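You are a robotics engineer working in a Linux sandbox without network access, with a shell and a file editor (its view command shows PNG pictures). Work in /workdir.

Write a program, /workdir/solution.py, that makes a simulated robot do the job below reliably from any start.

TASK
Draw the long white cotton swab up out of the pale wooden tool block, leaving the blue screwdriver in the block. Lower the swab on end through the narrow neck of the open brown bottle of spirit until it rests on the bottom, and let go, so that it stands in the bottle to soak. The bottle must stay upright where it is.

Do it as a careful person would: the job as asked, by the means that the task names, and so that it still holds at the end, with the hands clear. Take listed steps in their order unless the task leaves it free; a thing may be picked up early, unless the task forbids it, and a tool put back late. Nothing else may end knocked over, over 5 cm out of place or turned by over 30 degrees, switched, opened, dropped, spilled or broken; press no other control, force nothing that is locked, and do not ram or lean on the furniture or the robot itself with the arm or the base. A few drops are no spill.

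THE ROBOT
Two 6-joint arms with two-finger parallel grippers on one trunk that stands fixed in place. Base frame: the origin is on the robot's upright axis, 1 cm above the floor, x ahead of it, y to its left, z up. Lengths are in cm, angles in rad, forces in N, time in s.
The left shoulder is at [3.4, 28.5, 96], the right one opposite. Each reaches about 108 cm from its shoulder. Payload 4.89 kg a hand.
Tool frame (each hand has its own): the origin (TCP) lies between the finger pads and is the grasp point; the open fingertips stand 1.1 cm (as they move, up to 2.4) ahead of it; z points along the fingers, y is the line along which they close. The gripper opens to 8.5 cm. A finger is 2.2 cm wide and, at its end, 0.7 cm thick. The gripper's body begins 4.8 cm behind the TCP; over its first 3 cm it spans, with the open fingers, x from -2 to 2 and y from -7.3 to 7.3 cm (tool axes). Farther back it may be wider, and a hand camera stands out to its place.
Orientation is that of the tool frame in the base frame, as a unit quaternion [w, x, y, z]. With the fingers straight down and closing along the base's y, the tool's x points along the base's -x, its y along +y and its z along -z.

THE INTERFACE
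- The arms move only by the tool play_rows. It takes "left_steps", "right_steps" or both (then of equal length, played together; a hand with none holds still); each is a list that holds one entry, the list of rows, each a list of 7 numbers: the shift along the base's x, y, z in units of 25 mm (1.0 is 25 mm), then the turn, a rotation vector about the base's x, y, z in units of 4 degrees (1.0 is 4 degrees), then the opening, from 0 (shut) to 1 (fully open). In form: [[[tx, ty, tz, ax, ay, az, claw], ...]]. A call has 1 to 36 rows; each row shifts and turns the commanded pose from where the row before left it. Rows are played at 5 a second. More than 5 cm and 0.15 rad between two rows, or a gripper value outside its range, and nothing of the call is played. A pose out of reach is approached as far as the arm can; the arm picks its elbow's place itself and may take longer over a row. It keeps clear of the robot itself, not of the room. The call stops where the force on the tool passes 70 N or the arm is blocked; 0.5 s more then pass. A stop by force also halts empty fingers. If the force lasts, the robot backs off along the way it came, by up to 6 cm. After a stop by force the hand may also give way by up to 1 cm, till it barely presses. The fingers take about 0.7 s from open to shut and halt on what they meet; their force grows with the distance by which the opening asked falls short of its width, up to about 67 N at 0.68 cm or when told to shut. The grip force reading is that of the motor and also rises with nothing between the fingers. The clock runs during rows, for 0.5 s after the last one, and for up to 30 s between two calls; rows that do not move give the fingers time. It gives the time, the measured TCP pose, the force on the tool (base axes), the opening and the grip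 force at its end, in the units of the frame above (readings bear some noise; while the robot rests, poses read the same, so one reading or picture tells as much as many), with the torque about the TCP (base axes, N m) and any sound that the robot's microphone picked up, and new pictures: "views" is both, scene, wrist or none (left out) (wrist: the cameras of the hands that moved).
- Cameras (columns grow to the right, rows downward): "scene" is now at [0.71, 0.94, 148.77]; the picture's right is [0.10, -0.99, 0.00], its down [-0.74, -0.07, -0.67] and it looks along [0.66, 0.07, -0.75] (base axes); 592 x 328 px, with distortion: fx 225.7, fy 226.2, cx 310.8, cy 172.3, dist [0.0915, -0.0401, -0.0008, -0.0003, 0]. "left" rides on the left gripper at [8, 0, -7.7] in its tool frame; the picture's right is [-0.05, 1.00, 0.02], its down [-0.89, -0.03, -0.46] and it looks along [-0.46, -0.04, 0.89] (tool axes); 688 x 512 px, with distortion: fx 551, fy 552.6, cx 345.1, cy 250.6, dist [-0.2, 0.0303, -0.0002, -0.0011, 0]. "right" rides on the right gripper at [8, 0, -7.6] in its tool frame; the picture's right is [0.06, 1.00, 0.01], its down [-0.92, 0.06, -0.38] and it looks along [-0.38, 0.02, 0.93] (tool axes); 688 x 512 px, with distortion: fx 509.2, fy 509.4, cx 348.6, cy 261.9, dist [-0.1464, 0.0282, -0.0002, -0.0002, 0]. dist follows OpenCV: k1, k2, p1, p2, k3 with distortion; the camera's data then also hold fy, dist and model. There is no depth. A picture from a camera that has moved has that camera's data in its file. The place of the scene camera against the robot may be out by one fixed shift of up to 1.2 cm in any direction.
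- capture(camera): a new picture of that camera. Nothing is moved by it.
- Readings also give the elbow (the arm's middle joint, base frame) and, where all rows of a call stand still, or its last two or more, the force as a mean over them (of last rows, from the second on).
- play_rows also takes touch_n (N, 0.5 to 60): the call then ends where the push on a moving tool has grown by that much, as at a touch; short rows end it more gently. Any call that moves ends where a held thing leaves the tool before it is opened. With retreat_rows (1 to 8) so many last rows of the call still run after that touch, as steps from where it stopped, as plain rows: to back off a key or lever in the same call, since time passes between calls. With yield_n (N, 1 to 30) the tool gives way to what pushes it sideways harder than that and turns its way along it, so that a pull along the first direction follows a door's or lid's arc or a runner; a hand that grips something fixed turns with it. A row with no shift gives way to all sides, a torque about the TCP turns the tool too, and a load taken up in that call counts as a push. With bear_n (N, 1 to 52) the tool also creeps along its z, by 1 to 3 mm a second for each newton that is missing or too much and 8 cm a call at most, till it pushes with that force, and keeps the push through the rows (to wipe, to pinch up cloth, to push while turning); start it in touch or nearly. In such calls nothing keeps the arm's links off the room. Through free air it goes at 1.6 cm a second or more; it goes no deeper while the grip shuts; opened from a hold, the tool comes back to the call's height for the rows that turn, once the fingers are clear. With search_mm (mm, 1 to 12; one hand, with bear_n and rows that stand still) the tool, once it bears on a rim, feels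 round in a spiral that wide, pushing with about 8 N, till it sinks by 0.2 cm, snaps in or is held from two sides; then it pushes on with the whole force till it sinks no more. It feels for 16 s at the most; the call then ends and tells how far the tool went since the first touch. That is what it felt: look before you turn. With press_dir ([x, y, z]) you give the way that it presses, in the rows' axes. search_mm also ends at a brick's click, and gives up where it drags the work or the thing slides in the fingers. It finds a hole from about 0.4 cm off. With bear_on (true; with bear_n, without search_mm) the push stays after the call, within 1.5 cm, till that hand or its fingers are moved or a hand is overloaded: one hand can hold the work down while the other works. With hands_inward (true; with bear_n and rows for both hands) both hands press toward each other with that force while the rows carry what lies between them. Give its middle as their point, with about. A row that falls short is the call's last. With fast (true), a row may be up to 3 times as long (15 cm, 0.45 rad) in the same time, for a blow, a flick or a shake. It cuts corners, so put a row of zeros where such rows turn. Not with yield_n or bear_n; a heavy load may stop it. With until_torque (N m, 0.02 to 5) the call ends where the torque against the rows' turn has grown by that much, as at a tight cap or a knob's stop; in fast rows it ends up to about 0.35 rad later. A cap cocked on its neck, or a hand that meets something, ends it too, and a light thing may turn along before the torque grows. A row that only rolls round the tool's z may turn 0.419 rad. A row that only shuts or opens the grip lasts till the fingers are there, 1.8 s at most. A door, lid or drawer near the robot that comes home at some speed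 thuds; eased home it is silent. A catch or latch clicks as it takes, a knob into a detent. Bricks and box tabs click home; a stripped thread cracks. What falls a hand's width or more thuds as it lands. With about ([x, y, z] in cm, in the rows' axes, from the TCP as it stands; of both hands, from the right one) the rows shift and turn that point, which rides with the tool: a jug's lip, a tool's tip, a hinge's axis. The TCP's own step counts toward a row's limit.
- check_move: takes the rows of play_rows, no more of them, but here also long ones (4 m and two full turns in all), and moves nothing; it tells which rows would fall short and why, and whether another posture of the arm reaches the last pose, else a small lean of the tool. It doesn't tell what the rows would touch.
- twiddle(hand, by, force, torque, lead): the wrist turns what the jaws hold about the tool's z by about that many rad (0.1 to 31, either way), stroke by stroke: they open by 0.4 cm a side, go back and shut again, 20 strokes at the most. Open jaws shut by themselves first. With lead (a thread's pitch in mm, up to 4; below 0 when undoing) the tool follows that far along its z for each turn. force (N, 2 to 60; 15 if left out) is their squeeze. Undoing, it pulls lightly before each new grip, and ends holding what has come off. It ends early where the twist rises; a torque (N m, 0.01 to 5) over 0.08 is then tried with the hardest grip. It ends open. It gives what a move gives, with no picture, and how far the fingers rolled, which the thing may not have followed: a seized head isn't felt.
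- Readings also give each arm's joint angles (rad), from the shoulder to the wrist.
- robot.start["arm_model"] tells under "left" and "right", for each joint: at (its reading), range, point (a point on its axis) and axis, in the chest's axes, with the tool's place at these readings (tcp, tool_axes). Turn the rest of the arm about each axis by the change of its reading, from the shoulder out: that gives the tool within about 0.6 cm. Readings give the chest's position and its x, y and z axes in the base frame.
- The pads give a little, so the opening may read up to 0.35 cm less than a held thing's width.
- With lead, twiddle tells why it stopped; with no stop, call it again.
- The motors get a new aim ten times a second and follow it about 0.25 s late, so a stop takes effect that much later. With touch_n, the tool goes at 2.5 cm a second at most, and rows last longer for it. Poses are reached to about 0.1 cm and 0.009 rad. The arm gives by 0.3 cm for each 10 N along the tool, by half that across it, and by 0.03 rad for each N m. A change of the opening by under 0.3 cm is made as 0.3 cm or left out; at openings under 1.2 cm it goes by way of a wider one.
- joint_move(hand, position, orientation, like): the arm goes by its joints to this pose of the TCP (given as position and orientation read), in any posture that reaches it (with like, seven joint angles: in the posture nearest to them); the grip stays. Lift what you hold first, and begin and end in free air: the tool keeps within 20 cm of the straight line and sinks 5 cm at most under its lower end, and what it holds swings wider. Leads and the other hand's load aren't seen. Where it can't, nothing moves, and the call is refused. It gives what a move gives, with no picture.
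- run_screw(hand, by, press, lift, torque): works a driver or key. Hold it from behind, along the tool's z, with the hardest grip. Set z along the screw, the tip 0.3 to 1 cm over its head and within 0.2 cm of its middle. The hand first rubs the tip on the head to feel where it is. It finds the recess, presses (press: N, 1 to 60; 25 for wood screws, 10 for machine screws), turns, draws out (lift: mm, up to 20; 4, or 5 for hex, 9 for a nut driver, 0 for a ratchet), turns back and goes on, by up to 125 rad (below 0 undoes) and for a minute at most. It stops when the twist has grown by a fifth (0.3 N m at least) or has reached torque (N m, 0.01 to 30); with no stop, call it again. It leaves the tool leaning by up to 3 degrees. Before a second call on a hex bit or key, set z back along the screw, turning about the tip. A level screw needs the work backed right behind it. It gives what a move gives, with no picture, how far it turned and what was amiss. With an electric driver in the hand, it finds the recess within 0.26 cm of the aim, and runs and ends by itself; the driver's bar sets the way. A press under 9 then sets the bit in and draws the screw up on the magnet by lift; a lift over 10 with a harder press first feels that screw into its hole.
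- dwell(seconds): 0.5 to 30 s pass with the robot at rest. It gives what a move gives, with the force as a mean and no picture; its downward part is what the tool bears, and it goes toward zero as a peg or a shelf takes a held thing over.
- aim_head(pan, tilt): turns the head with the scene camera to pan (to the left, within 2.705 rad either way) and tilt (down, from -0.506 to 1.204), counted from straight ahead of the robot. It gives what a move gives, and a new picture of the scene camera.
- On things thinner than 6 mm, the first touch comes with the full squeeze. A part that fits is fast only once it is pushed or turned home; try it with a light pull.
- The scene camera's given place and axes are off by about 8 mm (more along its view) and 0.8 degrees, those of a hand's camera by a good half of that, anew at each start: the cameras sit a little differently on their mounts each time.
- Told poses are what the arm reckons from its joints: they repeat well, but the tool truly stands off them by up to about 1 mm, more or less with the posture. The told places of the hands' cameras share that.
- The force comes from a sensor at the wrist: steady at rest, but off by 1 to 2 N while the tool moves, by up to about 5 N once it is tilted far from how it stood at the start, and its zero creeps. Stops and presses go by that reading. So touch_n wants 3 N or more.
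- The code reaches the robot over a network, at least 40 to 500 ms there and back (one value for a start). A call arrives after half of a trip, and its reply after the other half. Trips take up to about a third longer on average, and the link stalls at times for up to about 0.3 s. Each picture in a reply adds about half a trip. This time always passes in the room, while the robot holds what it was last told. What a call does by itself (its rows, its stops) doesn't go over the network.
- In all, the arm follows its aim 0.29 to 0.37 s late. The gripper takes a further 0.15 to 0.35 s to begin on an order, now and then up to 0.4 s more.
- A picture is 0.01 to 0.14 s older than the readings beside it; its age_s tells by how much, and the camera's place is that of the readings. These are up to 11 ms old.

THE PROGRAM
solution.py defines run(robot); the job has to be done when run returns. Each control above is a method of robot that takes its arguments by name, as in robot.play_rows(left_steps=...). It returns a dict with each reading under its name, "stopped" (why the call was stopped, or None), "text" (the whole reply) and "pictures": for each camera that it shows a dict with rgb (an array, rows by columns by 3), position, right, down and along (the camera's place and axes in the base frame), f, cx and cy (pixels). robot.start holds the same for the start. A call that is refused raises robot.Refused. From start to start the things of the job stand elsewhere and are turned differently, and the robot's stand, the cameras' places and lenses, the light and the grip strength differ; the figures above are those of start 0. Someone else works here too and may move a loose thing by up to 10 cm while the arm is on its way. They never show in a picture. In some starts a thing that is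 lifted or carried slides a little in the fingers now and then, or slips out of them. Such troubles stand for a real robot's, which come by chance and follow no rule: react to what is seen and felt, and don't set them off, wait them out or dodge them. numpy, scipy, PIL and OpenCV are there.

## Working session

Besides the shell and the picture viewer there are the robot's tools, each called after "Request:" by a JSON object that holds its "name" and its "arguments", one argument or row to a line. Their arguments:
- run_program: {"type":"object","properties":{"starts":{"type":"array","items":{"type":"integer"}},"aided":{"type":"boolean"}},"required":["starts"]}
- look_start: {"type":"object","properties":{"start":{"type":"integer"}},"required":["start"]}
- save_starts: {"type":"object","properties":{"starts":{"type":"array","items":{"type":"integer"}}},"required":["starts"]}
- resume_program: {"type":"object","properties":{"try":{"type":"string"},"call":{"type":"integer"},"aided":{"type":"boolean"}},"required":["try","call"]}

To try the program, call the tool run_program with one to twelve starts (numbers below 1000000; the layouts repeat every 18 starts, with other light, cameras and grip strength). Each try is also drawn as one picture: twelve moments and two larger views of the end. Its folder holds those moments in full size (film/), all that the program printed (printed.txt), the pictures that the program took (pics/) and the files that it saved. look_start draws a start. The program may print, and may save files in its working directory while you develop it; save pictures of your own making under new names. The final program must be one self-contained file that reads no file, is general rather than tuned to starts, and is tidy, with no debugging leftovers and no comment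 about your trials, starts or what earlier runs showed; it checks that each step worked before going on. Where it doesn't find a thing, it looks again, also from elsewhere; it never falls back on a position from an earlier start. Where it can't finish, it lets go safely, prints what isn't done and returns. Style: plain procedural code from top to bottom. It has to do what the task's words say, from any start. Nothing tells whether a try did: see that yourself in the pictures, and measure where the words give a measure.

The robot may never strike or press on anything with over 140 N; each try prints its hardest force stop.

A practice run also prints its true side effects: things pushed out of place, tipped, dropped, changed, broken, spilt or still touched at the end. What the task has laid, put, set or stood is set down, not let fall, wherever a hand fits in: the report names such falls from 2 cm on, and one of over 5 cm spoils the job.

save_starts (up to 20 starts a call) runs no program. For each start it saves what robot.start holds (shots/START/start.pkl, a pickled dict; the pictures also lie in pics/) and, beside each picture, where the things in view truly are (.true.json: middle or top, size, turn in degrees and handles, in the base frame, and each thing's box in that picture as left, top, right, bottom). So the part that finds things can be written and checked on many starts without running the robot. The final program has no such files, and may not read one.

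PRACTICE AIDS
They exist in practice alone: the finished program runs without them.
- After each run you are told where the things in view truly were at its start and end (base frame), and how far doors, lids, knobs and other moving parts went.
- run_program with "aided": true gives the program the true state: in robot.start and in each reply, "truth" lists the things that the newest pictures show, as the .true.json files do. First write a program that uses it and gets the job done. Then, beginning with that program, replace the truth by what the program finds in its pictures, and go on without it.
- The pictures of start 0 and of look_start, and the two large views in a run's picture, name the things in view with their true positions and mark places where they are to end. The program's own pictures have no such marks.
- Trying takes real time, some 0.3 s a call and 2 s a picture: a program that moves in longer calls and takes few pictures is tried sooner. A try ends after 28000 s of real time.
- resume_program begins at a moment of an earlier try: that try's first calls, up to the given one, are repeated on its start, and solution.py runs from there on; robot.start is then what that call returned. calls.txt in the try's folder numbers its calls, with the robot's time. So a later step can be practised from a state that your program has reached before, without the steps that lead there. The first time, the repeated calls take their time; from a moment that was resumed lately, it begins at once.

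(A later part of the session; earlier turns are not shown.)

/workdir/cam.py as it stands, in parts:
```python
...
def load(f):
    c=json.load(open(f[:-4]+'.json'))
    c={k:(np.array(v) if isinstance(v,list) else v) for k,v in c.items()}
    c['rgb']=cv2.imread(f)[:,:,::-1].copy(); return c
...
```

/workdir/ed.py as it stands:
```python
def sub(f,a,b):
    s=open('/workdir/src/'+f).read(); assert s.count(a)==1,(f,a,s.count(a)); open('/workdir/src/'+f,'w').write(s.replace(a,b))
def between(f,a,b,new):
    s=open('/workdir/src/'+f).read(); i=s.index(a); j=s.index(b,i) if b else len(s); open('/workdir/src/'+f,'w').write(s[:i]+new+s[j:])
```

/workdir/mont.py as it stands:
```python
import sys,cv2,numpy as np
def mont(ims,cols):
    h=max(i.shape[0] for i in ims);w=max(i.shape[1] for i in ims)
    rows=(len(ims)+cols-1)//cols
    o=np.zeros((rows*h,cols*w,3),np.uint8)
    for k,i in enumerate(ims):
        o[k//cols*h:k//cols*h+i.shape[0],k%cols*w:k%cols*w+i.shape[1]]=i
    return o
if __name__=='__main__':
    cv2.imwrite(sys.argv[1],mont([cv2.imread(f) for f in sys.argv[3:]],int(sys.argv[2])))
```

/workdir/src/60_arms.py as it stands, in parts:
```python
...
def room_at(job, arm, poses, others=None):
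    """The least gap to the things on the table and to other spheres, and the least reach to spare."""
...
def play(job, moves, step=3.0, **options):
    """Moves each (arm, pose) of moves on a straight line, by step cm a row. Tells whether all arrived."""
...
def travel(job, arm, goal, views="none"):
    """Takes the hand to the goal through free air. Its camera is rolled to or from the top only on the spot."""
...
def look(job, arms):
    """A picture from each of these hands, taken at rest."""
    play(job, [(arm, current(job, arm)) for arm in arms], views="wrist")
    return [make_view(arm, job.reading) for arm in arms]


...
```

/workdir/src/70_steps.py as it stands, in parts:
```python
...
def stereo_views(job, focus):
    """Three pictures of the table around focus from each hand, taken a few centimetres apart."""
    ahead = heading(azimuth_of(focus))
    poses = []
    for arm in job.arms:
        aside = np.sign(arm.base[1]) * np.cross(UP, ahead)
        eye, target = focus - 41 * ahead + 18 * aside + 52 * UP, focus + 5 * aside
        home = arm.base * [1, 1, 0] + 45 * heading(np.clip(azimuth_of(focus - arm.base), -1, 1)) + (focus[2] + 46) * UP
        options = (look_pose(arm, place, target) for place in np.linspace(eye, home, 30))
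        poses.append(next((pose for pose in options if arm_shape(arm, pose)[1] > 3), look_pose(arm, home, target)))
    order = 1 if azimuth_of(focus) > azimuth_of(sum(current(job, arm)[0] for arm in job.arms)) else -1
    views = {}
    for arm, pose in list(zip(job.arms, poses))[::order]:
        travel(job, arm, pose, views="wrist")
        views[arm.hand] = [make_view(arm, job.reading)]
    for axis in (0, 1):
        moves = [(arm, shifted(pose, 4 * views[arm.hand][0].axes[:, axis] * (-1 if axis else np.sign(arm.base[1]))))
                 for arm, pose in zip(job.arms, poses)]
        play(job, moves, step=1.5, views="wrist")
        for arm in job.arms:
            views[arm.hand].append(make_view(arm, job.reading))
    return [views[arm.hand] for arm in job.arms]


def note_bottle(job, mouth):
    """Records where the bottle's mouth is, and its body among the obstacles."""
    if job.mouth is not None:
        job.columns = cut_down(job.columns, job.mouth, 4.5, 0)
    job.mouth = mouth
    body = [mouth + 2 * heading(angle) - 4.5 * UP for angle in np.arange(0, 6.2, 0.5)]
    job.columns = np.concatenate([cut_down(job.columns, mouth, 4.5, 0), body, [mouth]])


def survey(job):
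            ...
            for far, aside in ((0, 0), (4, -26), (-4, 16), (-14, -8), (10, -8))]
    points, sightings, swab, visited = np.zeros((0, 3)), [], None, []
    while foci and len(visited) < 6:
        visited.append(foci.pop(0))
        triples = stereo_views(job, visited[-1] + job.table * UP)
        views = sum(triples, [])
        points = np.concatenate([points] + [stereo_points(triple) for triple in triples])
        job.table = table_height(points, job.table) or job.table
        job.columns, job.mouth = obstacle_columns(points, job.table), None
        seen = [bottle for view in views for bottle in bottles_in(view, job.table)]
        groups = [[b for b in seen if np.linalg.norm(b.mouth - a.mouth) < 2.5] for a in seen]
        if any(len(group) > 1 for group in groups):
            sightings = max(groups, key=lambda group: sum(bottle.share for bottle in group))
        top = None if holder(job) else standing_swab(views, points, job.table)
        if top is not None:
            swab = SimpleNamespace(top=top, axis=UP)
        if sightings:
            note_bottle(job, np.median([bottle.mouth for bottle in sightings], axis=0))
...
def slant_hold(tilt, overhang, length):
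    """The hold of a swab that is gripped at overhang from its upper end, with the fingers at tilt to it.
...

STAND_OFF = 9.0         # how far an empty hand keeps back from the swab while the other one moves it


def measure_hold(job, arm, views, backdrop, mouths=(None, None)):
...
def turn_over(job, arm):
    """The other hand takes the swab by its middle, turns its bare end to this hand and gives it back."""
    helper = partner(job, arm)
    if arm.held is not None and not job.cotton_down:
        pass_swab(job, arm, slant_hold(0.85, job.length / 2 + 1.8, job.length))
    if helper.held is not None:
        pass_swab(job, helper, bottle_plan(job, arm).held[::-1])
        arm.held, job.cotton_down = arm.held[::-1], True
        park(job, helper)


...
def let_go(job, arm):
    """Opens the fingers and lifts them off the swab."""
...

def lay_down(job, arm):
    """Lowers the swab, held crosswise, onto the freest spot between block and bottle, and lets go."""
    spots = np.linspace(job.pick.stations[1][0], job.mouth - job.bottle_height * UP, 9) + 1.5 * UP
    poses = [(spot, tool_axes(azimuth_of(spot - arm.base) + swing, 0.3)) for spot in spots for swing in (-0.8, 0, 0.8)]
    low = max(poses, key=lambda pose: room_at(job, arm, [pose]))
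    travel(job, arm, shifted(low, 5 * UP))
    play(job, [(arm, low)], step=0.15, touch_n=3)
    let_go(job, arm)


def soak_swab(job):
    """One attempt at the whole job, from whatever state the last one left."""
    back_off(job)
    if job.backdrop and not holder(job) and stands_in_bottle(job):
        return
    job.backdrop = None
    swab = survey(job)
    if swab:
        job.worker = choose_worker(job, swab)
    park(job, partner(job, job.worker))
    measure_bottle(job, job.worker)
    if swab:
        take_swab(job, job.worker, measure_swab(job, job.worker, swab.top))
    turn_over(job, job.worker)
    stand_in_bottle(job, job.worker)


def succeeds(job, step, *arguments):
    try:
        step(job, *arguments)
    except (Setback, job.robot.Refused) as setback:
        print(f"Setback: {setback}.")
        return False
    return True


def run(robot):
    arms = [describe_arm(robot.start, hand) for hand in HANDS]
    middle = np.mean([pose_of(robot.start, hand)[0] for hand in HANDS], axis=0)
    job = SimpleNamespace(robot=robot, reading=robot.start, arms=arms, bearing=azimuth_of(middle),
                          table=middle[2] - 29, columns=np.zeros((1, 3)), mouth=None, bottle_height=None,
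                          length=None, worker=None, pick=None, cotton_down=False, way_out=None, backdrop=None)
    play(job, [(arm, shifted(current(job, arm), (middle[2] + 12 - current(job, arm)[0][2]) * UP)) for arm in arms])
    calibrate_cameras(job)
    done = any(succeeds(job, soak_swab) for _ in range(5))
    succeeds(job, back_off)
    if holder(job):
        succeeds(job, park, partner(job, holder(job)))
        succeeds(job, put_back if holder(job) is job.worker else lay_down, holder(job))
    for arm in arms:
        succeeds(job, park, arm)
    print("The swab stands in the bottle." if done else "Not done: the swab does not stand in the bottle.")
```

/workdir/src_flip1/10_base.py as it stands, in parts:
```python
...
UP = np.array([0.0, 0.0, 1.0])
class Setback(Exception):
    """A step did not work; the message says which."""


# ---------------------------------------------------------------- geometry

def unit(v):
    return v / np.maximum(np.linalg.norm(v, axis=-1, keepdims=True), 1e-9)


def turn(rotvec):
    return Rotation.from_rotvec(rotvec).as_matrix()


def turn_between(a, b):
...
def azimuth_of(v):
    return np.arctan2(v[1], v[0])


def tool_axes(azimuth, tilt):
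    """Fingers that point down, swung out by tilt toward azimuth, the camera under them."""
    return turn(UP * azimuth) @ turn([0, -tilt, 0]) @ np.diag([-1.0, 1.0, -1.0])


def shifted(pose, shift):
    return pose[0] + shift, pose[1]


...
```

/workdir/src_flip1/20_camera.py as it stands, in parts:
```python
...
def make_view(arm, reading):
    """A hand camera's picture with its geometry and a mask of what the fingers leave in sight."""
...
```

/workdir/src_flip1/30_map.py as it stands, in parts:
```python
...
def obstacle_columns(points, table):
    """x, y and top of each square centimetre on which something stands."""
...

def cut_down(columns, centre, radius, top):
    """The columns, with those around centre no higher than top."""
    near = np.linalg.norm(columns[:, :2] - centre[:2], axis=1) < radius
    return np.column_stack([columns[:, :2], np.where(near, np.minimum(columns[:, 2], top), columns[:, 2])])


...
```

View /workdir/runs/023_start133/film.png

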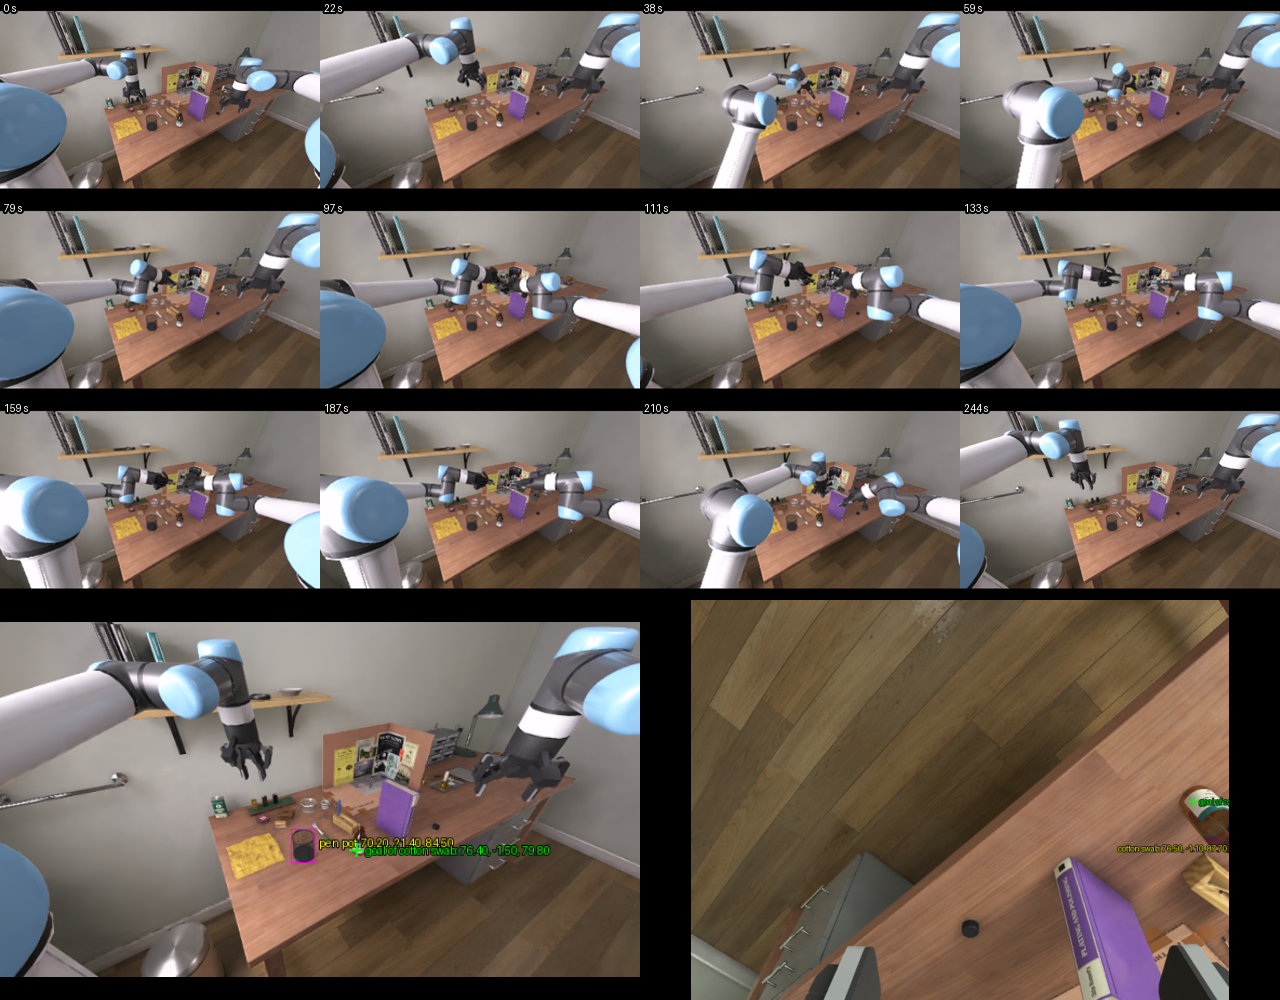

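```bash
cd /workdir && ls shots | head -30; ls shots/7 shots/7/pics; python3 - <<'E'
import json,glob
seen=set()
for f in sorted(glob.glob('shots/*/pics/*.true.json')):
    d=json.load(open(f))
    L=d if isinstance(d,list) else d.get('things',d)
    for t in L:
        if isinstance(t,dict) and ('swab' in t.get('name','') or t.get('name','')=='spirit bottle'):
            k=(t['name'],tuple(t.keys()))
            if k not in seen: seen.add(k); print(f,t)
E
ls runs/023_start133/pics | tail -12
```

```text
0
1
10
11
12
13
14
15
16
17
18
19
2
20
21
22
23
24
25
26
27
28
29
3
30
31
32
33
34
35
shots/7:
pics
start.pkl

shots/7/pics:
000_left.json
000_left.png
000_left.true.json
000_right.json
000_right.png
000_right.true.json
000_scene.json
000_scene.png
000_scene.true.json
shots/0/pics/000_left.true.json {'name': 'cotton swab', 'centre': [90.5, 4.5, 85.4], 'size': [0.5, 0.5, 15.5], 'yaw': 126.0, 'tilt': 172, 'foot_top_z': [77.7, 93.1], 'box': [223, 518, 234, 539]}
shots/0/pics/000_left.true.json {'name': 'spirit bottle', 'top': [84.0, -14.1, 77.5], 'size': [3.4, 3.4], 'yaw': -106.0}
shots/0/pics/000_left.true.json {'name': 'spirit bottle', 'centre': [84.0, -14.1, 83.6], 'size': [5.1, 5.1, 13.0], 'yaw': -106.0, 'tilt': 0, 'foot_top_z': [77.1, 90.1], 'box': [-21, 417, 78, 526]}
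shots/0/pics/000_right.true.json {'name': 'cotton swab', 'centre': [90.5, 4.5, 85.4], 'size': [0.5, 0.5, 15.5], 'yaw': 126.0, 'tilt': 172, 'foot_top_z': [77.7, 93.1]}
shots/11/pics/000_left.true.json {'name': 'spirit bottle', 'centre': [72.7, -12.0, 76.0], 'size': [4.7, 4.7, 11.8], 'yaw': -57.0, 'tilt': 0, 'foot_top_z': [70.1, 81.9]}
173_right.json
173_right.png
174_left.json
174_left.png
177_left.json
177_left.png
179_left.json
179_left.png
181_left.json
181_left.png
184_right.json
184_right.png
```

```bash
cd /workdir && ls runs/023_start133/pics/*.png | tr '\n' ' ' | sed 's#runs/023_start133/pics/##g'; cat m2.py; cat ho.py; cat an.py
```

```text
000_left.png 000_right.png 000_scene.png 002_left.png 002_right.png 003_right.png 005_left.png 006_left.png 006_right.png 007_left.png 007_right.png 011_left.png 012_left.png 014_left.png 015_left.png 017_left.png 018_left.png 023_left.png 026_left.png 028_left.png 030_left.png 033_left.png 035_left.png 038_left.png 040_left.png 042_left.png 045_left.png 047_left.png 049_left.png 052_left.png 054_left.png 057_left.png 058_right.png 059_left.png 061_left.png 062_left.png 062_right.png 064_left.png 066_left.png 069_left.png 074_right.png 076_right.png 078_right.png 081_right.png 083_right.png 085_right.png 088_right.png 090_right.png 092_right.png 095_right.png 097_right.png 099_right.png 102_right.png 104_right.png 106_right.png 109_right.png 111_right.png 112_left.png 113_right.png 115_right.png 116_left.png 116_right.png 118_right.png 120_right.png 122_right.png 127_left.png 129_left.png 132_left.png 134_left.png 136_left.png 138_left.png 140_left.png 143_left.png 145_left.png 147_left.png 149_left.png 152_left.png 154_left.png 156_left.png 159_left.png 161_left.png 162_right.png 163_left.png 165_left.png 166_left.png 166_right.png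 167_left.png 170_left.png 172_left.png 173_left.png 173_right.png 174_left.png 177_left.png 179_left.png 181_left.png 184_right.png import sys,cv2,glob
from mont import mont
out,cols,sc=sys.argv[1],int(sys.argv[2]),float(sys.argv[3])
ims=[]
for f in sys.argv[4:]:
    i=cv2.resize(cv2.imread(f),None,fx=sc,fy=sc,interpolation=cv2.INTER_AREA)
    if 'scene' not in f and 'film' not in f: i=i[::-1,::-1].copy()
    cv2.putText(i,f.replace('runs/','').replace('/pics','')[:-4],(3,12),0,.4,(0,255,0),1); ims.append(i)
cv2.imwrite(out,mont(ims,cols))
# true middle of the swab in the holder's frame at each picture, against the hold at the grip; clarities
import sys,glob,pickle,re,numpy as np
from an import *
for d in natural(sum((glob.glob(f'runs/{a}*') for a in sys.argv[1:]),[])):
    L=pickle.load(open(d+'/log.pkl','rb')); N=open(d+'/notes.txt').read().split('\n'); o=[]
    for i,r in enumerate(L):
        s=[t for t in r.get('truth',[]) if t['name']=='cotton swab' and 'centre' in t] if r.get('pics') else []
        hs=[h for h in('left','right') if 0.03<r[h+'_opening']<0.8]
        est=[e[3][0][1] for e in r.get('ev',[]) if e[0]=='measure_hold']
        if hs and est:
            cl=[re.search(r'clarity=(\S+)',l)[1][1:] for l in N if l.startswith(f'[{i}] stick_line')]
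            p,A=pose_of(r,hs[0]); e=est[0]
            o.append(f"{'/'.join(cl)} {R(e[0])}"+(f"d{R((np.array(s[0]['centre'])-p)@A-e.mean(0))}" if s else ''))
    last=[re.search(r'clarity=(\S+)',l)[1] for l in N if 'stick_line' in l][-1]
    print(d[5:].replace('_start',':'),' | '.join(o).replace(', ',' ').replace('0.','.'),last,open(d+'/printed.txt').read().replace('The swab stands in the bottle.','').strip().replace('\n',' / ')[-300:])
import sys,glob,pickle,numpy as np
from scipy.spatial.transform import Rotation
def natural(fs): return sorted(fs,key=lambda f:(f.split('_start')[0],int(f.split('_start')[1].split('/')[0].split('_')[0])))
def heading(a): return np.array([np.cos(a),np.sin(a),0])
UP=np.array([0,0,1.])
def true_swab(t):
    a=np.radians(t['yaw']+180); k=np.radians(180-t['tilt']); u=heading(a)*np.sin(k)+UP*np.cos(k)
    return np.array(t['centre'])+u*t['size'][2]/2,u,t['size'][2]
def pose_of(r,h):
    w,x,y,z=r[h+'_orientation']; return np.array(r[h+'_position']),Rotation.from_quat([x,y,z,w]).as_matrix()
R=lambda x,n=1:np.round(x,n).tolist()
if __name__=='__main__':
  for d in natural(glob.glob(f'runs/{sys.argv[1]}*')):
    try: L=pickle.load(open(d+'/log.pkl','rb'))
    except Exception as e: print(d,'no log',open(d+'/printed.txt').read()[-300:]); continue
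    T={};o=[];prev={}
    for i,r in enumerate(L):
        for t in r.get('truth',[]) if (r.get('pics') or i==0) else []:
            if 'centre' in t:
                T[t['name']]=t
                if t['name'] in('spirit bottle','wooden tool block','small screwdriver'):
                    if t['name'] in prev and np.linalg.norm(np.array(prev[t['name']])-t['centre'])>.5: o.append(f"[{i}]MOVED {t['name']} {R(np.array(t['centre'])-prev[t['name']])}")
                    prev[t['name']]=t['centre']
        for name,res,mouth,held in r.get('ev',[]):
            if name=='plan_grip' and not any('arm=' in x for x in o): o.append(res.split(' held')[0][1:])
            if name=='measure_swab' and 'cotton swab' in T:
                top,u,l=true_swab(T['cotton swab']); o.append(f"sw{R(res['top']-top)} {np.degrees(np.arccos(min(1,res['axis']@u))):.0f}°")
            if name=='measure_bottle' and 'spirit bottle' in T:
                b=T['spirit bottle']; o.append(f"mo{R(mouth-[*b['centre'][:2],b['foot_top_z'][1]])}")
            if name=='measure_hold' and 'cotton swab' in T and held:
                s=T['cotton swab'];b=T['spirit bottle'];p,A=pose_of(r,held[0][0])
                o.append(f"hov{R(np.array(s['centre'][:2])-b['centre'][:2])}t{s['tilt']} ez{(p+A@held[0][1]['end'])[2]-s['foot_top_z'][0]:.1f}")
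            if name=='lower_to_bottom': o.append(f"F{[r[h+'_ft_force'][2] for h,_ in held]} tilt{[round(np.degrees(np.arccos(-pose_of(r,h)[1][2,2]))) for h,_ in held]}")
    print(d[5:],f"t={L[-1]['clock']:.0f} n={len(L)}",' '.join(o).replace(', ',','),'|',open(d+'/printed.txt').read().strip().replace('\n',' / ')[-400:])
```

```bash
cd /workdir && P=runs/023_start133/pics; python3 m2.py tmp/a.png 3 0.65 $P/062_left.png $P/062_right.png $P/069_left.png $P/116_left.png $P/116_right.png $P/122_right.png $P/166_right.png $P/173_right.png $P/184_right.png
```

```text
(no output)
```

View /workdir/tmp/a.png

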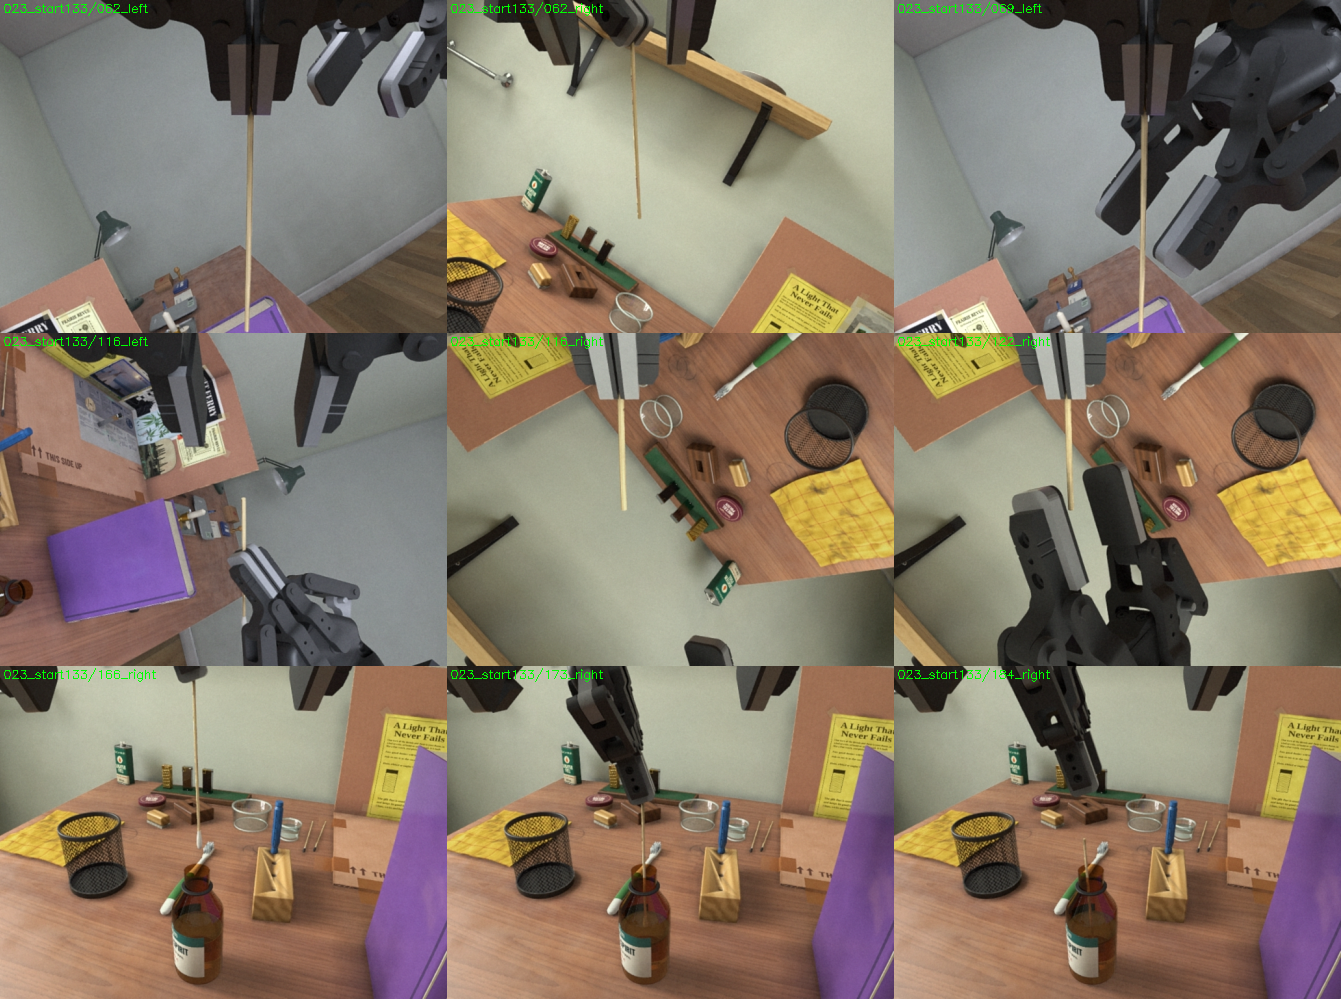

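```bash
cd /workdir && grep -n 'STOP\|!!' runs/022_start116/notes.txt | cut -c1-330; python3 - <<'E'
import pickle,numpy as np
L=pickle.load(open('/workdir/runs/022_start116/log.pkl','rb'))
N=open('/workdir/runs/022_start116/notes.txt').read().split('\n')
idx=[int(l[1:l.index(']')]) for l in N if 'held up' in l]
for i in sorted(set(idx))[:3]:
    print(i,L[i]['text'][:1500]); print('   prev',L[i-1]['left_position'],L[i-1]['right_position'])
E
```

```text
41:[74] t=189.1 STOP [(0.17, [-2.0, 0.2, -0.2]), (4.69, [-1.7, -2.0, 1.7])] ["stopped in row 10 (right hand): the force on the tool changed by as much as was asked; the commanded pose now lies on the row's li"]
42:[74] close_on_swab !! the fingers met something beside the swab
43:[74] pass_swab !! the fingers met something beside the swab
55:[97] t=255.2 STOP [(8.53, [-0.6, -0.7, 0.6]), (8.53, [-0.5, -0.2, 0.2])] ['heard: thud, thud']
63:[101] survey !! the right hand was held up on its way
71:[107] survey !! the right hand was held up on its way
79:[113] survey !! the right hand was held up on its way
101 clock: 268.7
left_position: [41.75, -26.15, 121.2]
left_orientation: [0.141, 0.578, 0.797, -0.101]
left_ft_force: [-0.4, -0.7, 1.6]
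left_ft_torque: [0.17, -0.04, 0.02]
left_opening: 8.53
left_grip_force: 0.1
left_joint angles: [0.873, 0.475, 0.0, 0.918, 1.719, 1.445, -0.363]
left_elbow: [18.0, 26.7, 133.79]
right_position: [17.39, -69.81, 123.21]
right_orientation: [0.056, 0.457, 0.887, -0.029]
right_ft_force: [-0.1, -0.3, 0.1]
right_ft_torque: [0.04, -0.01, 0.01]
right_opening: 8.53
right_grip_force: 0.1
right_joint angles: [-1.724, -0.567, 0.0, 1.759, 1.283, 1.484, -0.768]
right_elbow: [10.2, -19.62, 131.9]
right hand out of reach, approached as far as the arm can: row 7 (row 7: the arm would meet the other arm; short by 2.1 cm and 0.017 rad)
right joints allow a turn about the tool's z of: [3.665, -2.269]
chest position: [0.01, -0.03, 95.99]
chest axes: [[1.0, -0.0001, 0.0], [0.0001, 1.0, 0.0], [0.0, 0.0, 1.0]]
head pan, tilt: [-0.452, 0.6]
   prev [41.75, -26.12, 121.2] [32.07, -59.56, 123.33]
107 clock: 286.1
left_position: [41.83, -26.2, 121.42]
left_orientation: [0.139, 0.578, 0.797, -0.106]
left_ft_force: [-0.5, -0.3, 0.8]
left_ft_torque: [0.07, -0.07, 0.02]
left_opening: 8.53
left_grip_force: 0.0
left_joint angles: [0.867, 0.478, 0.0, 0.908, 1.709, 1.433, -0.363]
left_elbow: [18.1, 26.6, 133.69]
right_position: [17.24, -69.86, 122.98]
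right_orientation: [0.058, 0.458, 0.887, -0.031]
right_ft_force: [-0.2, -0.3, 0.1]
right_ft_torque: [0.05, -0.02, -0.01]
right_opening: 8.53
right_grip_force: 0.0
right_joint angles: [-1.733, -0.572, 0.0, 1.77, 1.292, 1.48, -0.775]
right_elbow: [10.41, -19.42, 131.69]
right hand out of reach, approached as far as the arm can: row 7 (row 7: the arm would meet the other arm; short by 2.0 cm and 0.017 rad)
right joints allow a turn about the tool's z of: [0.0, -2.269]
chest position: [0.01, -0.04, 95.99]
chest axes: [[1.0, -0.0001, 0.0], [0.0001, 1.0, 0.0001], [0.0, -0.0001, 1.0]]
head pan, tilt: [-0.452, 0.6]
   prev [41.84, -26.17, 121.42] [32.03, -59.5, 122.96]
113 clock: 303.2
left_position: [41.82, -26.21, 121.25]
left_orientation: [0.142, 0.578, 0.797, -0.105]
left_ft_force: [0.0, -0.4, 1.0]
left_ft_torque: [0.11, 0.01, -0.01]
left_opening: 8.53
left_grip_force: 0.0
left_joint angles: [0.869, 0.473, 0.0, 0.923, 1.726, 1.435, -0.365]
left_elbow: [17.99, 26.8, 133.8]
right_position: [17.35, -69.81, 123.95]
right_orientation: [0.055, 0.456, 0.888, -0.03]
right_ft_force: [-0.2, -0.5, 0.1]
right_ft_torque: [0.07, -0.03, 0.01]
right_opening: 8.53
right_grip_force: 0.0
right_joint angles: [-1.723, -0.562, 0.0, 1.737, 1.269, 1.485, -0.77]
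right_elbow: [10.1, -19.7, 132.01]
right hand out of reach, approached as far as the arm can: row 7 (row 7: the arm would meet the other arm; short by 2.1 cm and 0.017 rad)
right joints allow a turn about the tool's z of: [3.665, -2.269]
chest position: [0.01, -0.04, 95.99]
chest axes: [[1.0, -0.0001, 0.0], [0.0001, 1.0, 0.0001], [0.0, -0.0001, 1.0]]
head pan, tilt: [-0.452, 0.6]
   prev [41.83, -26.16, 121.25] [32.1, -59.53, 123.94]
```

```bash
cd /workdir && python3 - <<'E'
from ed import *
between('70_steps.py','''    views = {}
    for arm, pose in list(zip(job.arms, poses))[::order]:''','def note_bottle','''    for arm, pose in list(zip(job.arms, poses))[::order]:
        succeeds(job, travel, arm, pose)
    triples = [[view] for view in look(job, job.arms)]
    for right, down in ((4, 0), (0, -4)):
        moves = [(first.arm, shifted(first.pose, first.axes @ [right * np.sign(first.arm.base[1]), down, 0]))
                 for first, *_ in triples]
        play(job, moves, step=1.5, views="wrist")
        for arm, triple in zip(job.arms, triples):
            triple.append(make_view(arm, job.reading))
    return triples


''')
sub('70_steps.py','''def succeeds(job, step, *arguments):
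    try:
        step(job, *arguments)
    except (Setback, job.robot.Refused) as setback:
        print(f"Setback: {setback}.")
        return False
    return True


''','')
sub('10_base.py','''    """A step did not work; the message says which."""

''','''    """A step did not work; the message says which."""


def succeeds(job, step, *arguments):
    """Runs a step and tells whether it worked; if not, prints why."""
    try:
        step(job, *arguments)
    except (Setback, job.robot.Refused) as setback:
        print(f"Setback: {setback}.")
        return False
    return True

''')
sub('70_steps.py','''        job.columns, job.mouth = obstacle_columns(points, job.table), None
''','''        job.columns, job.bare_spots = obstacle_columns(points, job.table), bare_spots(points, job.table)
        job.mouth = None
''')
sub('30_map.py','''def cut_down(''','''def bare_spots(points, table):
    """Places, 4 cm apart, where the top of the table was seen."""
    level = points[np.abs(points[:, 2] - table) < 1]
    return 4 * np.unique(np.rint(level * [1, 1, 0] / 4), axis=0) + table * UP


def cut_down(''')
between('70_steps.py','def lay_down','def soak_swab','''def lay_down(job, arm):
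    """Lowers the swab, held by its middle, level onto a wide bare patch of the table, and lets go."""
    poses = [(spot + 1.5 * UP, tool_axes(azimuth_of(spot - arm.base) + swing, MIDDLE_TILT - np.pi / 2))
             for spot in job.bare_spots for swing in (-1.5, 1.5)]
    low = max(poses, key=lambda pose: min(*room_at(job, arm, [pose]), 6)
              + 0.5 * np.sum(cdist([pose[0]], job.bare_spots) < 11))
    travel(job, arm, shifted(low, 5 * UP))
    play(job, [(arm, low)], step=0.15, touch_n=3)
    let_go(job, arm)


''')
sub('70_steps.py','slant_hold(0.85, job.length','slant_hold(MIDDLE_TILT, job.length')
sub('70_steps.py','''while the other one moves it
''','''while the other one moves it
MIDDLE_TILT = 0.85      # between the swab and the fingers that hold it by its middle
''')
sub('70_steps.py','''columns=np.zeros((1, 3)), mouth=None, bottle_height=None,
                          length=None, worker=None, pick=None, cotton_down=False, way_out=None, backdrop=None)''','''columns=np.zeros((1, 3)), bare_spots=None, mouth=None,
                          bottle_height=None, length=None, worker=None, pick=None, cotton_down=False,
                          way_out=None, backdrop=None)''')
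E
sh build.sh
```

```text
(no output)
```

Request:
{"name": "run_program", "arguments": {
  "starts": [142,143,144,145,146,147,148,149,150,151,152,153],
  "aided": true
}}

```text
start 142: the program ran to its end; ended at 173 s after 58 calls; force stops 0; side effects: none; picture: runs/024_start142/film.png
truly, at the start (base frame, cm): cotton swab middle [90.7, 21.9, 86.5], turned 135.0 degrees; toothbrush middle [86.9, 36.6, 79.1], turned 51.0 degrees; small screwdriver middle [97.2, 29.5, 84.9], turned -25.0 degrees; wooden tool block middle [93.7, 26.0, 80.2], turned -45.0 degrees; yellow polishing cloth middle [62.7, 56.5, 78.3], its own corners [[48.7, 54.8, 78.3], [63.9, 42.8, 78.3], [76.0, 58.0, 78.3], [60.8, 69.9, 78.3]], 100% lying open; felt polishing block middle [82.5, 56.7, 79.5], turned -33.0 degrees; filling cradle middle [92.4, 53.7, 79.6], turned -38.0 degrees; polish tin lid middle [83.5, 65.6, 80.0], turned -57.0 degrees; metal polish tin middle [83.5, 65.6, 79.2], turned -57.0 degrees; glass soaking dish middle [101.7, 48.9, 80.2], turned -8.0 degrees; spirit bottle middle [92.5, -8.0, 84.7], turned -149.0 degrees; book middle [103.8, 11.1, 88.4], turned -37.0 degrees; glass spirit pot middle [106.5, 41.9, 79.8], turned -20.0 degrees
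truly, at the end (base frame, cm): cotton swab middle [92.0, -8.0, 86.3], turned 2.0 degrees; spirit bottle top [92.5, -8.0, 78.6], turned -149.0 degrees
The swab stands in the bottle.

start 143: the program ran to its end; ended at 172 s after 57 calls; force stops 0; side effects: none; picture: runs/024_start143/film.png
truly, at the start (base frame, cm): cotton swab middle [92.6, 23.8, 77.9], turned 126.0 degrees; spirit bottle top [98.4, 12.1, 70.8], turned 13.0 degrees; yellow polishing cloth middle [67.2, 54.3, 70.5], its own corners [[54.6, 52.7, 70.5], [68.4, 41.9, 70.5], [79.3, 55.7, 70.5], [65.5, 66.5, 70.5]], 100% lying open; book middle [68.3, 25.4, 80.8], turned -83.0 degrees; felt polishing block middle [83.7, 54.8, 71.7], turned -44.0 degrees; fuel can spout middle [78.0, 76.9, 81.2], turned to -0.0 degrees (shut 0.0, open 90.0); lighter fuel can middle [77.5, 76.7, 76.0], turned 21.0 degrees; polish tin lid middle [88.0, 61.0, 72.0], turned -49.0 degrees; metal polish tin middle [88.0, 61.0, 71.3], turned -49.0 degrees; filling cradle middle [92.2, 51.2, 71.6], turned -19.0 degrees; brass barley lighter middle [86.5, 74.5, 74.7], turned -44.0 degrees; ribbed steel lighter middle [90.8, 71.7, 74.7], turned -32.0 degrees; toothbrush middle [90.4, 33.9, 71.2], turned 52.0 degrees; magnifying glass middle [92.3, 64.5, 121.1], turned -26.0 degrees; felt display plinth middle [93.4, 69.7, 71.1], turned -36.0 degrees; pen pot middle [84.8, 77.7, 124.9], turned -38.0 degrees
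truly, at the end (base frame, cm): cotton swab middle [98.2, 12.4, 77.8], turned -10.0 degrees; spirit bottle top [98.4, 12.1, 70.8], turned 13.0 degrees; book middle [68.3, 25.4, 80.8], turned -83.0 degrees
truly, parts that move: fuel can spout turns from 0 (shut) to 90 (open) degrees: -0 at the start, -0 to -0 on the way, -0 at the end; brass barley lighter snuffer lid turns from 0 (shut) to 95 (open) degrees: -0 at the start, -0 to -0 on the way, -0 at the end; chrome diamond lighter snuffer lid turns from 0 (shut) to 95 (open) degrees: -0 at the start, -0 to -0 on the way, -0 at the end; chrome diamond lighter roller turns from 0 (shut) to 360 (open) degrees: 0 at the start, 0 to 0 on the way, 0 at the end
The swab stands in the bottle.

start 144: the program ran to its end; ended at 176 s after 61 calls; force stops 0; side effects: none; picture: runs/024_start144/film.png
truly, at the start (base frame, cm): cotton swab middle [90.5, 4.5, 85.4], turned 126.0 degrees; spirit bottle top [84.0, -14.1, 77.5], turned -106.0 degrees; book middle [70.2, 2.6, 88.5], turned -143.0 degrees; yellow polishing cloth middle [66.9, 43.0, 77.2], its own corners [[52.9, 43.4, 77.2], [66.1, 29.3, 77.2], [80.3, 42.5, 77.2], [67.1, 56.6, 77.2]], 100% lying open; toothbrush middle [86.5, 13.9, 78.0], turned 60.0 degrees; spirit bottle middle [84.0, -14.1, 83.6], turned -106.0 degrees; felt polishing block middle [85.8, 40.2, 78.3], turned -48.0 degrees; filling cradle middle [93.6, 33.9, 78.5], turned -84.0 degrees; small screwdriver middle [98.1, 11.0, 83.9], turned -34.0 degrees; wooden tool block middle [94.1, 8.1, 79.2], turned -54.0 degrees; polish tin lid middle [89.6, 46.9, 78.9], turned -33.0 degrees
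truly, at the end (base frame, cm): cotton swab middle [84.4, -14.4, 85.2], turned 131.0 degrees; spirit bottle top [84.0, -14.1, 77.5], turned -106.0 degrees; book middle [70.2, 2.6, 88.5], turned -143.0 degrees
The swab stands in the bottle.

start 145: the program ran to its end; ended at 157 s after 55 calls; force stops 0; side effects: none; picture: runs/024_start145/film.png
truly, at the start (base frame, cm): spirit bottle top [77.8, -15.5, 73.3], turned -53.0 degrees; yellow polishing cloth middle [72.6, 40.9, 73.0], its own corners [[59.6, 42.0, 73.0], [71.0, 28.3, 73.0], [84.9, 39.7, 73.0], [73.4, 53.5, 73.0]], 100% lying open; spirit bottle middle [77.8, -15.5, 78.9], turned -53.0 degrees; felt polishing block middle [90.1, 38.4, 74.2], turned -56.0 degrees; filling cradle middle [95.6, 27.8, 74.2], turned -23.0 degrees; lighter fuel can middle [89.4, 57.1, 78.6], turned -46.0 degrees; polish tin lid middle [97.5, 41.0, 74.6], turned -47.0 degrees; metal polish tin middle [97.5, 41.0, 73.8], turned -47.0 degrees; toothbrush middle [90.3, 15.9, 73.7], turned 37.0 degrees; brass barley lighter middle [101.8, 51.0, 77.3], turned -65.0 degrees; small screwdriver middle [98.5, 9.2, 79.2], turned -43.0 degrees; brass barley lighter filler screw middle [101.8, 51.0, 74.6], turned -65.0 degrees; glass soaking dish middle [105.7, 26.6, 74.8], turned -38.0 degrees; magnifying glass middle [99.9, 45.8, 124.8], turned -38.0 degrees; wooden tool block middle [94.4, 7.2, 74.8], turned -63.0 degrees; felt display plinth middle [106.7, 43.9, 73.6], turned -57.0 degrees
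truly, at the end (base frame, cm): cotton swab middle [77.6, -15.9, 80.4], turned 6.0 degrees; spirit bottle top [77.8, -15.5, 73.3], turned -53.0 degrees
truly, parts that move: fuel can spout turns from 0 (shut) to 90 (open) degrees: -0 at the start, -0 to -0 on the way, -0 at the end; brass barley lighter snuffer lid turns from 0 (shut) to 95 (open) degrees: -0 at the start, -0 to -0 on the way, -0 at the end
The swab stands in the bottle.

start 146: the program ran to its end; ended at 187 s after 58 calls; force stops 0; side effects: none; picture: runs/024_start146/film.png
truly, at the start (base frame, cm): cotton swab middle [88.5, -0.5, 79.3], turned 131.0 degrees; spirit bottle top [74.8, -4.8, 72.1], turned -31.0 degrees; book middle [84.7, -21.6, 81.3], turned -171.0 degrees; spirit bottle middle [74.8, -4.8, 77.7], turned -31.0 degrees; yellow polishing cloth middle [69.0, 36.1, 71.8], its own corners [[56.2, 37.4, 71.8], [67.3, 23.6, 71.8], [81.2, 34.6, 71.8], [70.2, 48.4, 71.8]], 100% lying open; toothbrush middle [83.7, 12.7, 72.4], turned 2.0 degrees; felt polishing block middle [85.7, 32.2, 72.9], turned -71.0 degrees; spirit bottle cap middle [93.9, -38.2, 72.4], turned -52.0 degrees
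truly, at the end (base frame, cm): cotton swab middle [75.1, -5.0, 79.2], turned -13.0 degrees; spirit bottle top [74.8, -4.8, 72.1], turned -31.0 degrees; magnifying glass middle [96.2, 40.3, 123.1], turned -40.0 degrees
truly, parts that move: black enamel lighter snuffer lid turns from 0 (shut) to 95 (open) degrees: -0 at the start, -0 to -0 on the way, -0 at the end; chrome diamond lighter snuffer lid turns from 0 (shut) to 95 (open) degrees: -0 at the start, -0 to -0 on the way, -0 at the end
The swab stands in the bottle.

start 147: the program ran to its end; ended at 163 s after 56 calls; force stops 0; side effects: none; picture: runs/024_start147/film.png
truly, at the start (base frame, cm): cotton swab middle [84.4, 9.6, 90.6], turned 122.0 degrees; spirit bottle top [79.9, -6.5, 82.4], turned -17.0 degrees; spirit bottle middle [79.9, -6.5, 88.8], turned -17.0 degrees; book middle [97.5, -15.6, 92.6], turned -134.0 degrees; yellow polishing cloth middle [57.9, 47.2, 82.1], its own corners [[43.3, 46.6, 82.1], [58.0, 32.9, 82.1], [71.8, 47.6, 82.1], [57.1, 61.3, 82.1]], 100% lying open; spirit bottle cap middle [98.9, -32.0, 82.9], turned -91.0 degrees; toothbrush middle [81.9, 25.8, 82.9], turned 71.0 degrees
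truly, at the end (base frame, cm): cotton swab middle [79.6, -6.4, 90.4], turned 0.0 degrees; spirit bottle top [79.9, -6.4, 82.4], turned -17.0 degrees
truly, parts that move: black enamel lighter snuffer lid turns from 0 (shut) to 95 (open) degrees: -0 at the start, -0 to -0 on the way, -0 at the end
The swab stands in the bottle.

start 148: the program ran to its end; ended at 181 s after 61 calls; force stops 0; side effects: none; picture: runs/024_start148/film.png
truly, at the start (base frame, cm): spirit bottle top [96.5, -21.8, 80.8], turned 4.0 degrees; book middle [74.6, -10.1, 91.0], turned -162.0 degrees; toothbrush middle [86.8, 17.0, 81.3], turned 5.0 degrees; yellow polishing cloth middle [68.5, 42.9, 80.4], its own corners [[53.9, 44.3, 80.5], [66.6, 28.7, 80.4], [82.3, 41.4, 80.5], [69.7, 57.0, 80.4]], 100% lying open; small screwdriver middle [96.0, 9.5, 87.4], turned -14.0 degrees; felt polishing block middle [88.2, 38.3, 81.8], turned -36.0 degrees; wooden tool block middle [93.1, 5.3, 82.5], turned -34.0 degrees; spirit bottle middle [96.5, -21.8, 87.1], turned 4.0 degrees
truly, at the end (base frame, cm): cotton swab middle [96.5, -21.7, 88.8], turned 100.0 degrees; spirit bottle top [96.5, -21.7, 80.8], turned 4.0 degrees
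The swab stands in the bottle.

start 149: the program ran to its end; ended at 178 s after 58 calls; force stops 0; side effects: none; picture: runs/024_start149/film.png
truly, at the start (base frame, cm): cotton swab middle [94.8, -1.2, 81.4], turned 120.0 degrees; spirit bottle top [92.5, -35.0, 74.0], turned -100.0 degrees; spirit bottle middle [92.5, -35.0, 79.7], turned -100.0 degrees; yellow polishing cloth middle [75.5, 35.6, 73.7], its own corners [[62.4, 37.0, 73.7], [73.6, 22.8, 73.7], [87.9, 34.0, 73.7], [76.7, 48.2, 73.7]], 100% lying open
truly, at the end (base frame, cm): cotton swab middle [92.8, -35.4, 81.3], turned 93.0 degrees; spirit bottle top [92.5, -35.0, 74.0], turned -100.0 degrees
truly, parts that move: black enamel lighter snuffer lid turns from 0 (shut) to 95 (open) degrees: -0 at the start, -0 to -0 on the way, -0 at the end
The swab stands in the bottle.

start 150: the program ran to its end; ended at 169 s after 55 calls; force stops 0; side effects: none; picture: runs/024_start150/film.png
truly, at the start (base frame, cm): cotton swab middle [88.6, 22.6, 87.2], turned 126.0 degrees; spirit bottle top [84.7, 1.7, 79.2], turned 119.0 degrees; book middle [67.5, 20.1, 88.9], turned 156.0 degrees; yellow polishing cloth middle [60.2, 56.5, 78.8], its own corners [[46.0, 55.1, 78.9], [61.1, 42.6, 78.8], [73.8, 57.7, 78.9], [58.6, 70.2, 78.9]], 100% lying open; spirit bottle middle [84.7, 1.7, 85.4], turned 119.0 degrees; toothbrush middle [83.7, 36.2, 79.7], turned 41.0 degrees; felt polishing block middle [80.0, 55.4, 80.2], turned -31.0 degrees
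truly, at the end (base frame, cm): cotton swab middle [85.2, 1.8, 87.0], turned -17.0 degrees; spirit bottle top [84.7, 1.7, 79.2], turned 119.0 degrees; book middle [67.5, 20.1, 88.9], turned 156.0 degrees
The swab stands in the bottle.

start 151: the program ran to its end; ended at 187 s after 58 calls; force stops 0; side effects: none; picture: runs/024_start151/film.png
truly, at the start (base frame, cm): spirit bottle top [76.4, -1.5, 79.8], turned -115.0 degrees; pen pot middle [70.2, 21.4, 84.5], turned -177.0 degrees; yellow polishing cloth middle [66.4, 42.3, 79.4], its own corners [[52.1, 43.0, 79.5], [65.3, 28.3, 79.4], [80.1, 41.5, 79.5], [66.9, 56.2, 79.4]], 100% lying open; toothbrush middle [83.9, 15.7, 80.2], turned 42.0 degrees; felt polishing block middle [86.7, 37.9, 80.6], turned -71.0 degrees; spirit bottle middle [76.4, -1.5, 86.0], turned -115.0 degrees; small screwdriver middle [96.0, 10.0, 86.3], turned -19.0 degrees; polish tin lid middle [89.0, 48.3, 81.1], turned -33.0 degrees; filling cradle middle [95.3, 38.0, 80.8], turned -84.0 degrees; metal polish tin middle [89.0, 48.3, 80.3], turned -33.0 degrees; wooden tool block middle [92.8, 6.0, 81.5], turned -39.0 degrees
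truly, at the end (base frame, cm): cotton swab middle [76.9, -1.7, 87.7], turned -23.0 degrees; spirit bottle top [76.4, -1.5, 79.8], turned -115.0 degrees; pen pot middle [70.2, 21.4, 84.5], turned -177.0 degrees
truly, parts that move: black enamel lighter snuffer lid turns from 0 (shut) to 95 (open) degrees: -0 at the start, -0 to -0 on the way, -0 at the end
The swab stands in the bottle.

start 152: the program ran to its end; ended at 216 s after 65 calls; force stops 0; side effects: none; picture: runs/024_start152/film.png
truly, at the start (base frame, cm): spirit bottle top [65.8, -94.0, 80.0], turned 132.0 degrees; book middle [53.4, -60.3, 89.9], turned -4.0 degrees
truly, at the end (base frame, cm): cotton swab middle [66.0, -94.4, 87.9], turned -19.0 degrees; spirit bottle top [65.8, -94.0, 80.0], turned 132.0 degrees; book middle [53.4, -60.3, 89.9], turned -4.0 degrees
truly, parts that move: chrome diamond lighter snuffer lid turns from 0 (shut) to 95 (open) degrees: -0 at the start, -0 to -0 on the way, -0 at the end; chrome diamond lighter roller turns from 0 (shut) to 360 (open) degrees: 0 at the start, 0 to 0 on the way, 0 at the end
The swab stands in the bottle.

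start 153: the program ran to its end; ended at 213 s after 63 calls; force stops 0; side effects: none; picture: runs/024_start153/film.png
truly, at the start (base frame, cm): cotton swab middle [87.2, 7.3, 79.9], turned 126.0 degrees; spirit bottle top [82.8, -17.8, 72.6], turned -105.0 degrees; yellow polishing cloth middle [66.7, 43.1, 72.3], its own corners [[53.6, 43.4, 72.3], [66.0, 30.3, 72.3], [79.2, 42.7, 72.3], [66.8, 55.8, 72.3]], 100% lying open; book middle [70.9, 3.1, 82.7], turned 35.0 degrees; toothbrush middle [84.6, 18.4, 73.0], turned 22.0 degrees; felt polishing block middle [83.9, 41.1, 73.5], turned -35.0 degrees; spirit bottle middle [82.8, -17.8, 78.3], turned -105.0 degrees
truly, at the end (base frame, cm): cotton swab middle [82.5, -17.5, 79.8], turned 157.0 degrees; spirit bottle top [82.8, -17.8, 72.6], turned -105.0 degrees; book middle [70.9, 3.1, 82.7], turned 35.0 degrees
The swab stands in the bottle.
```

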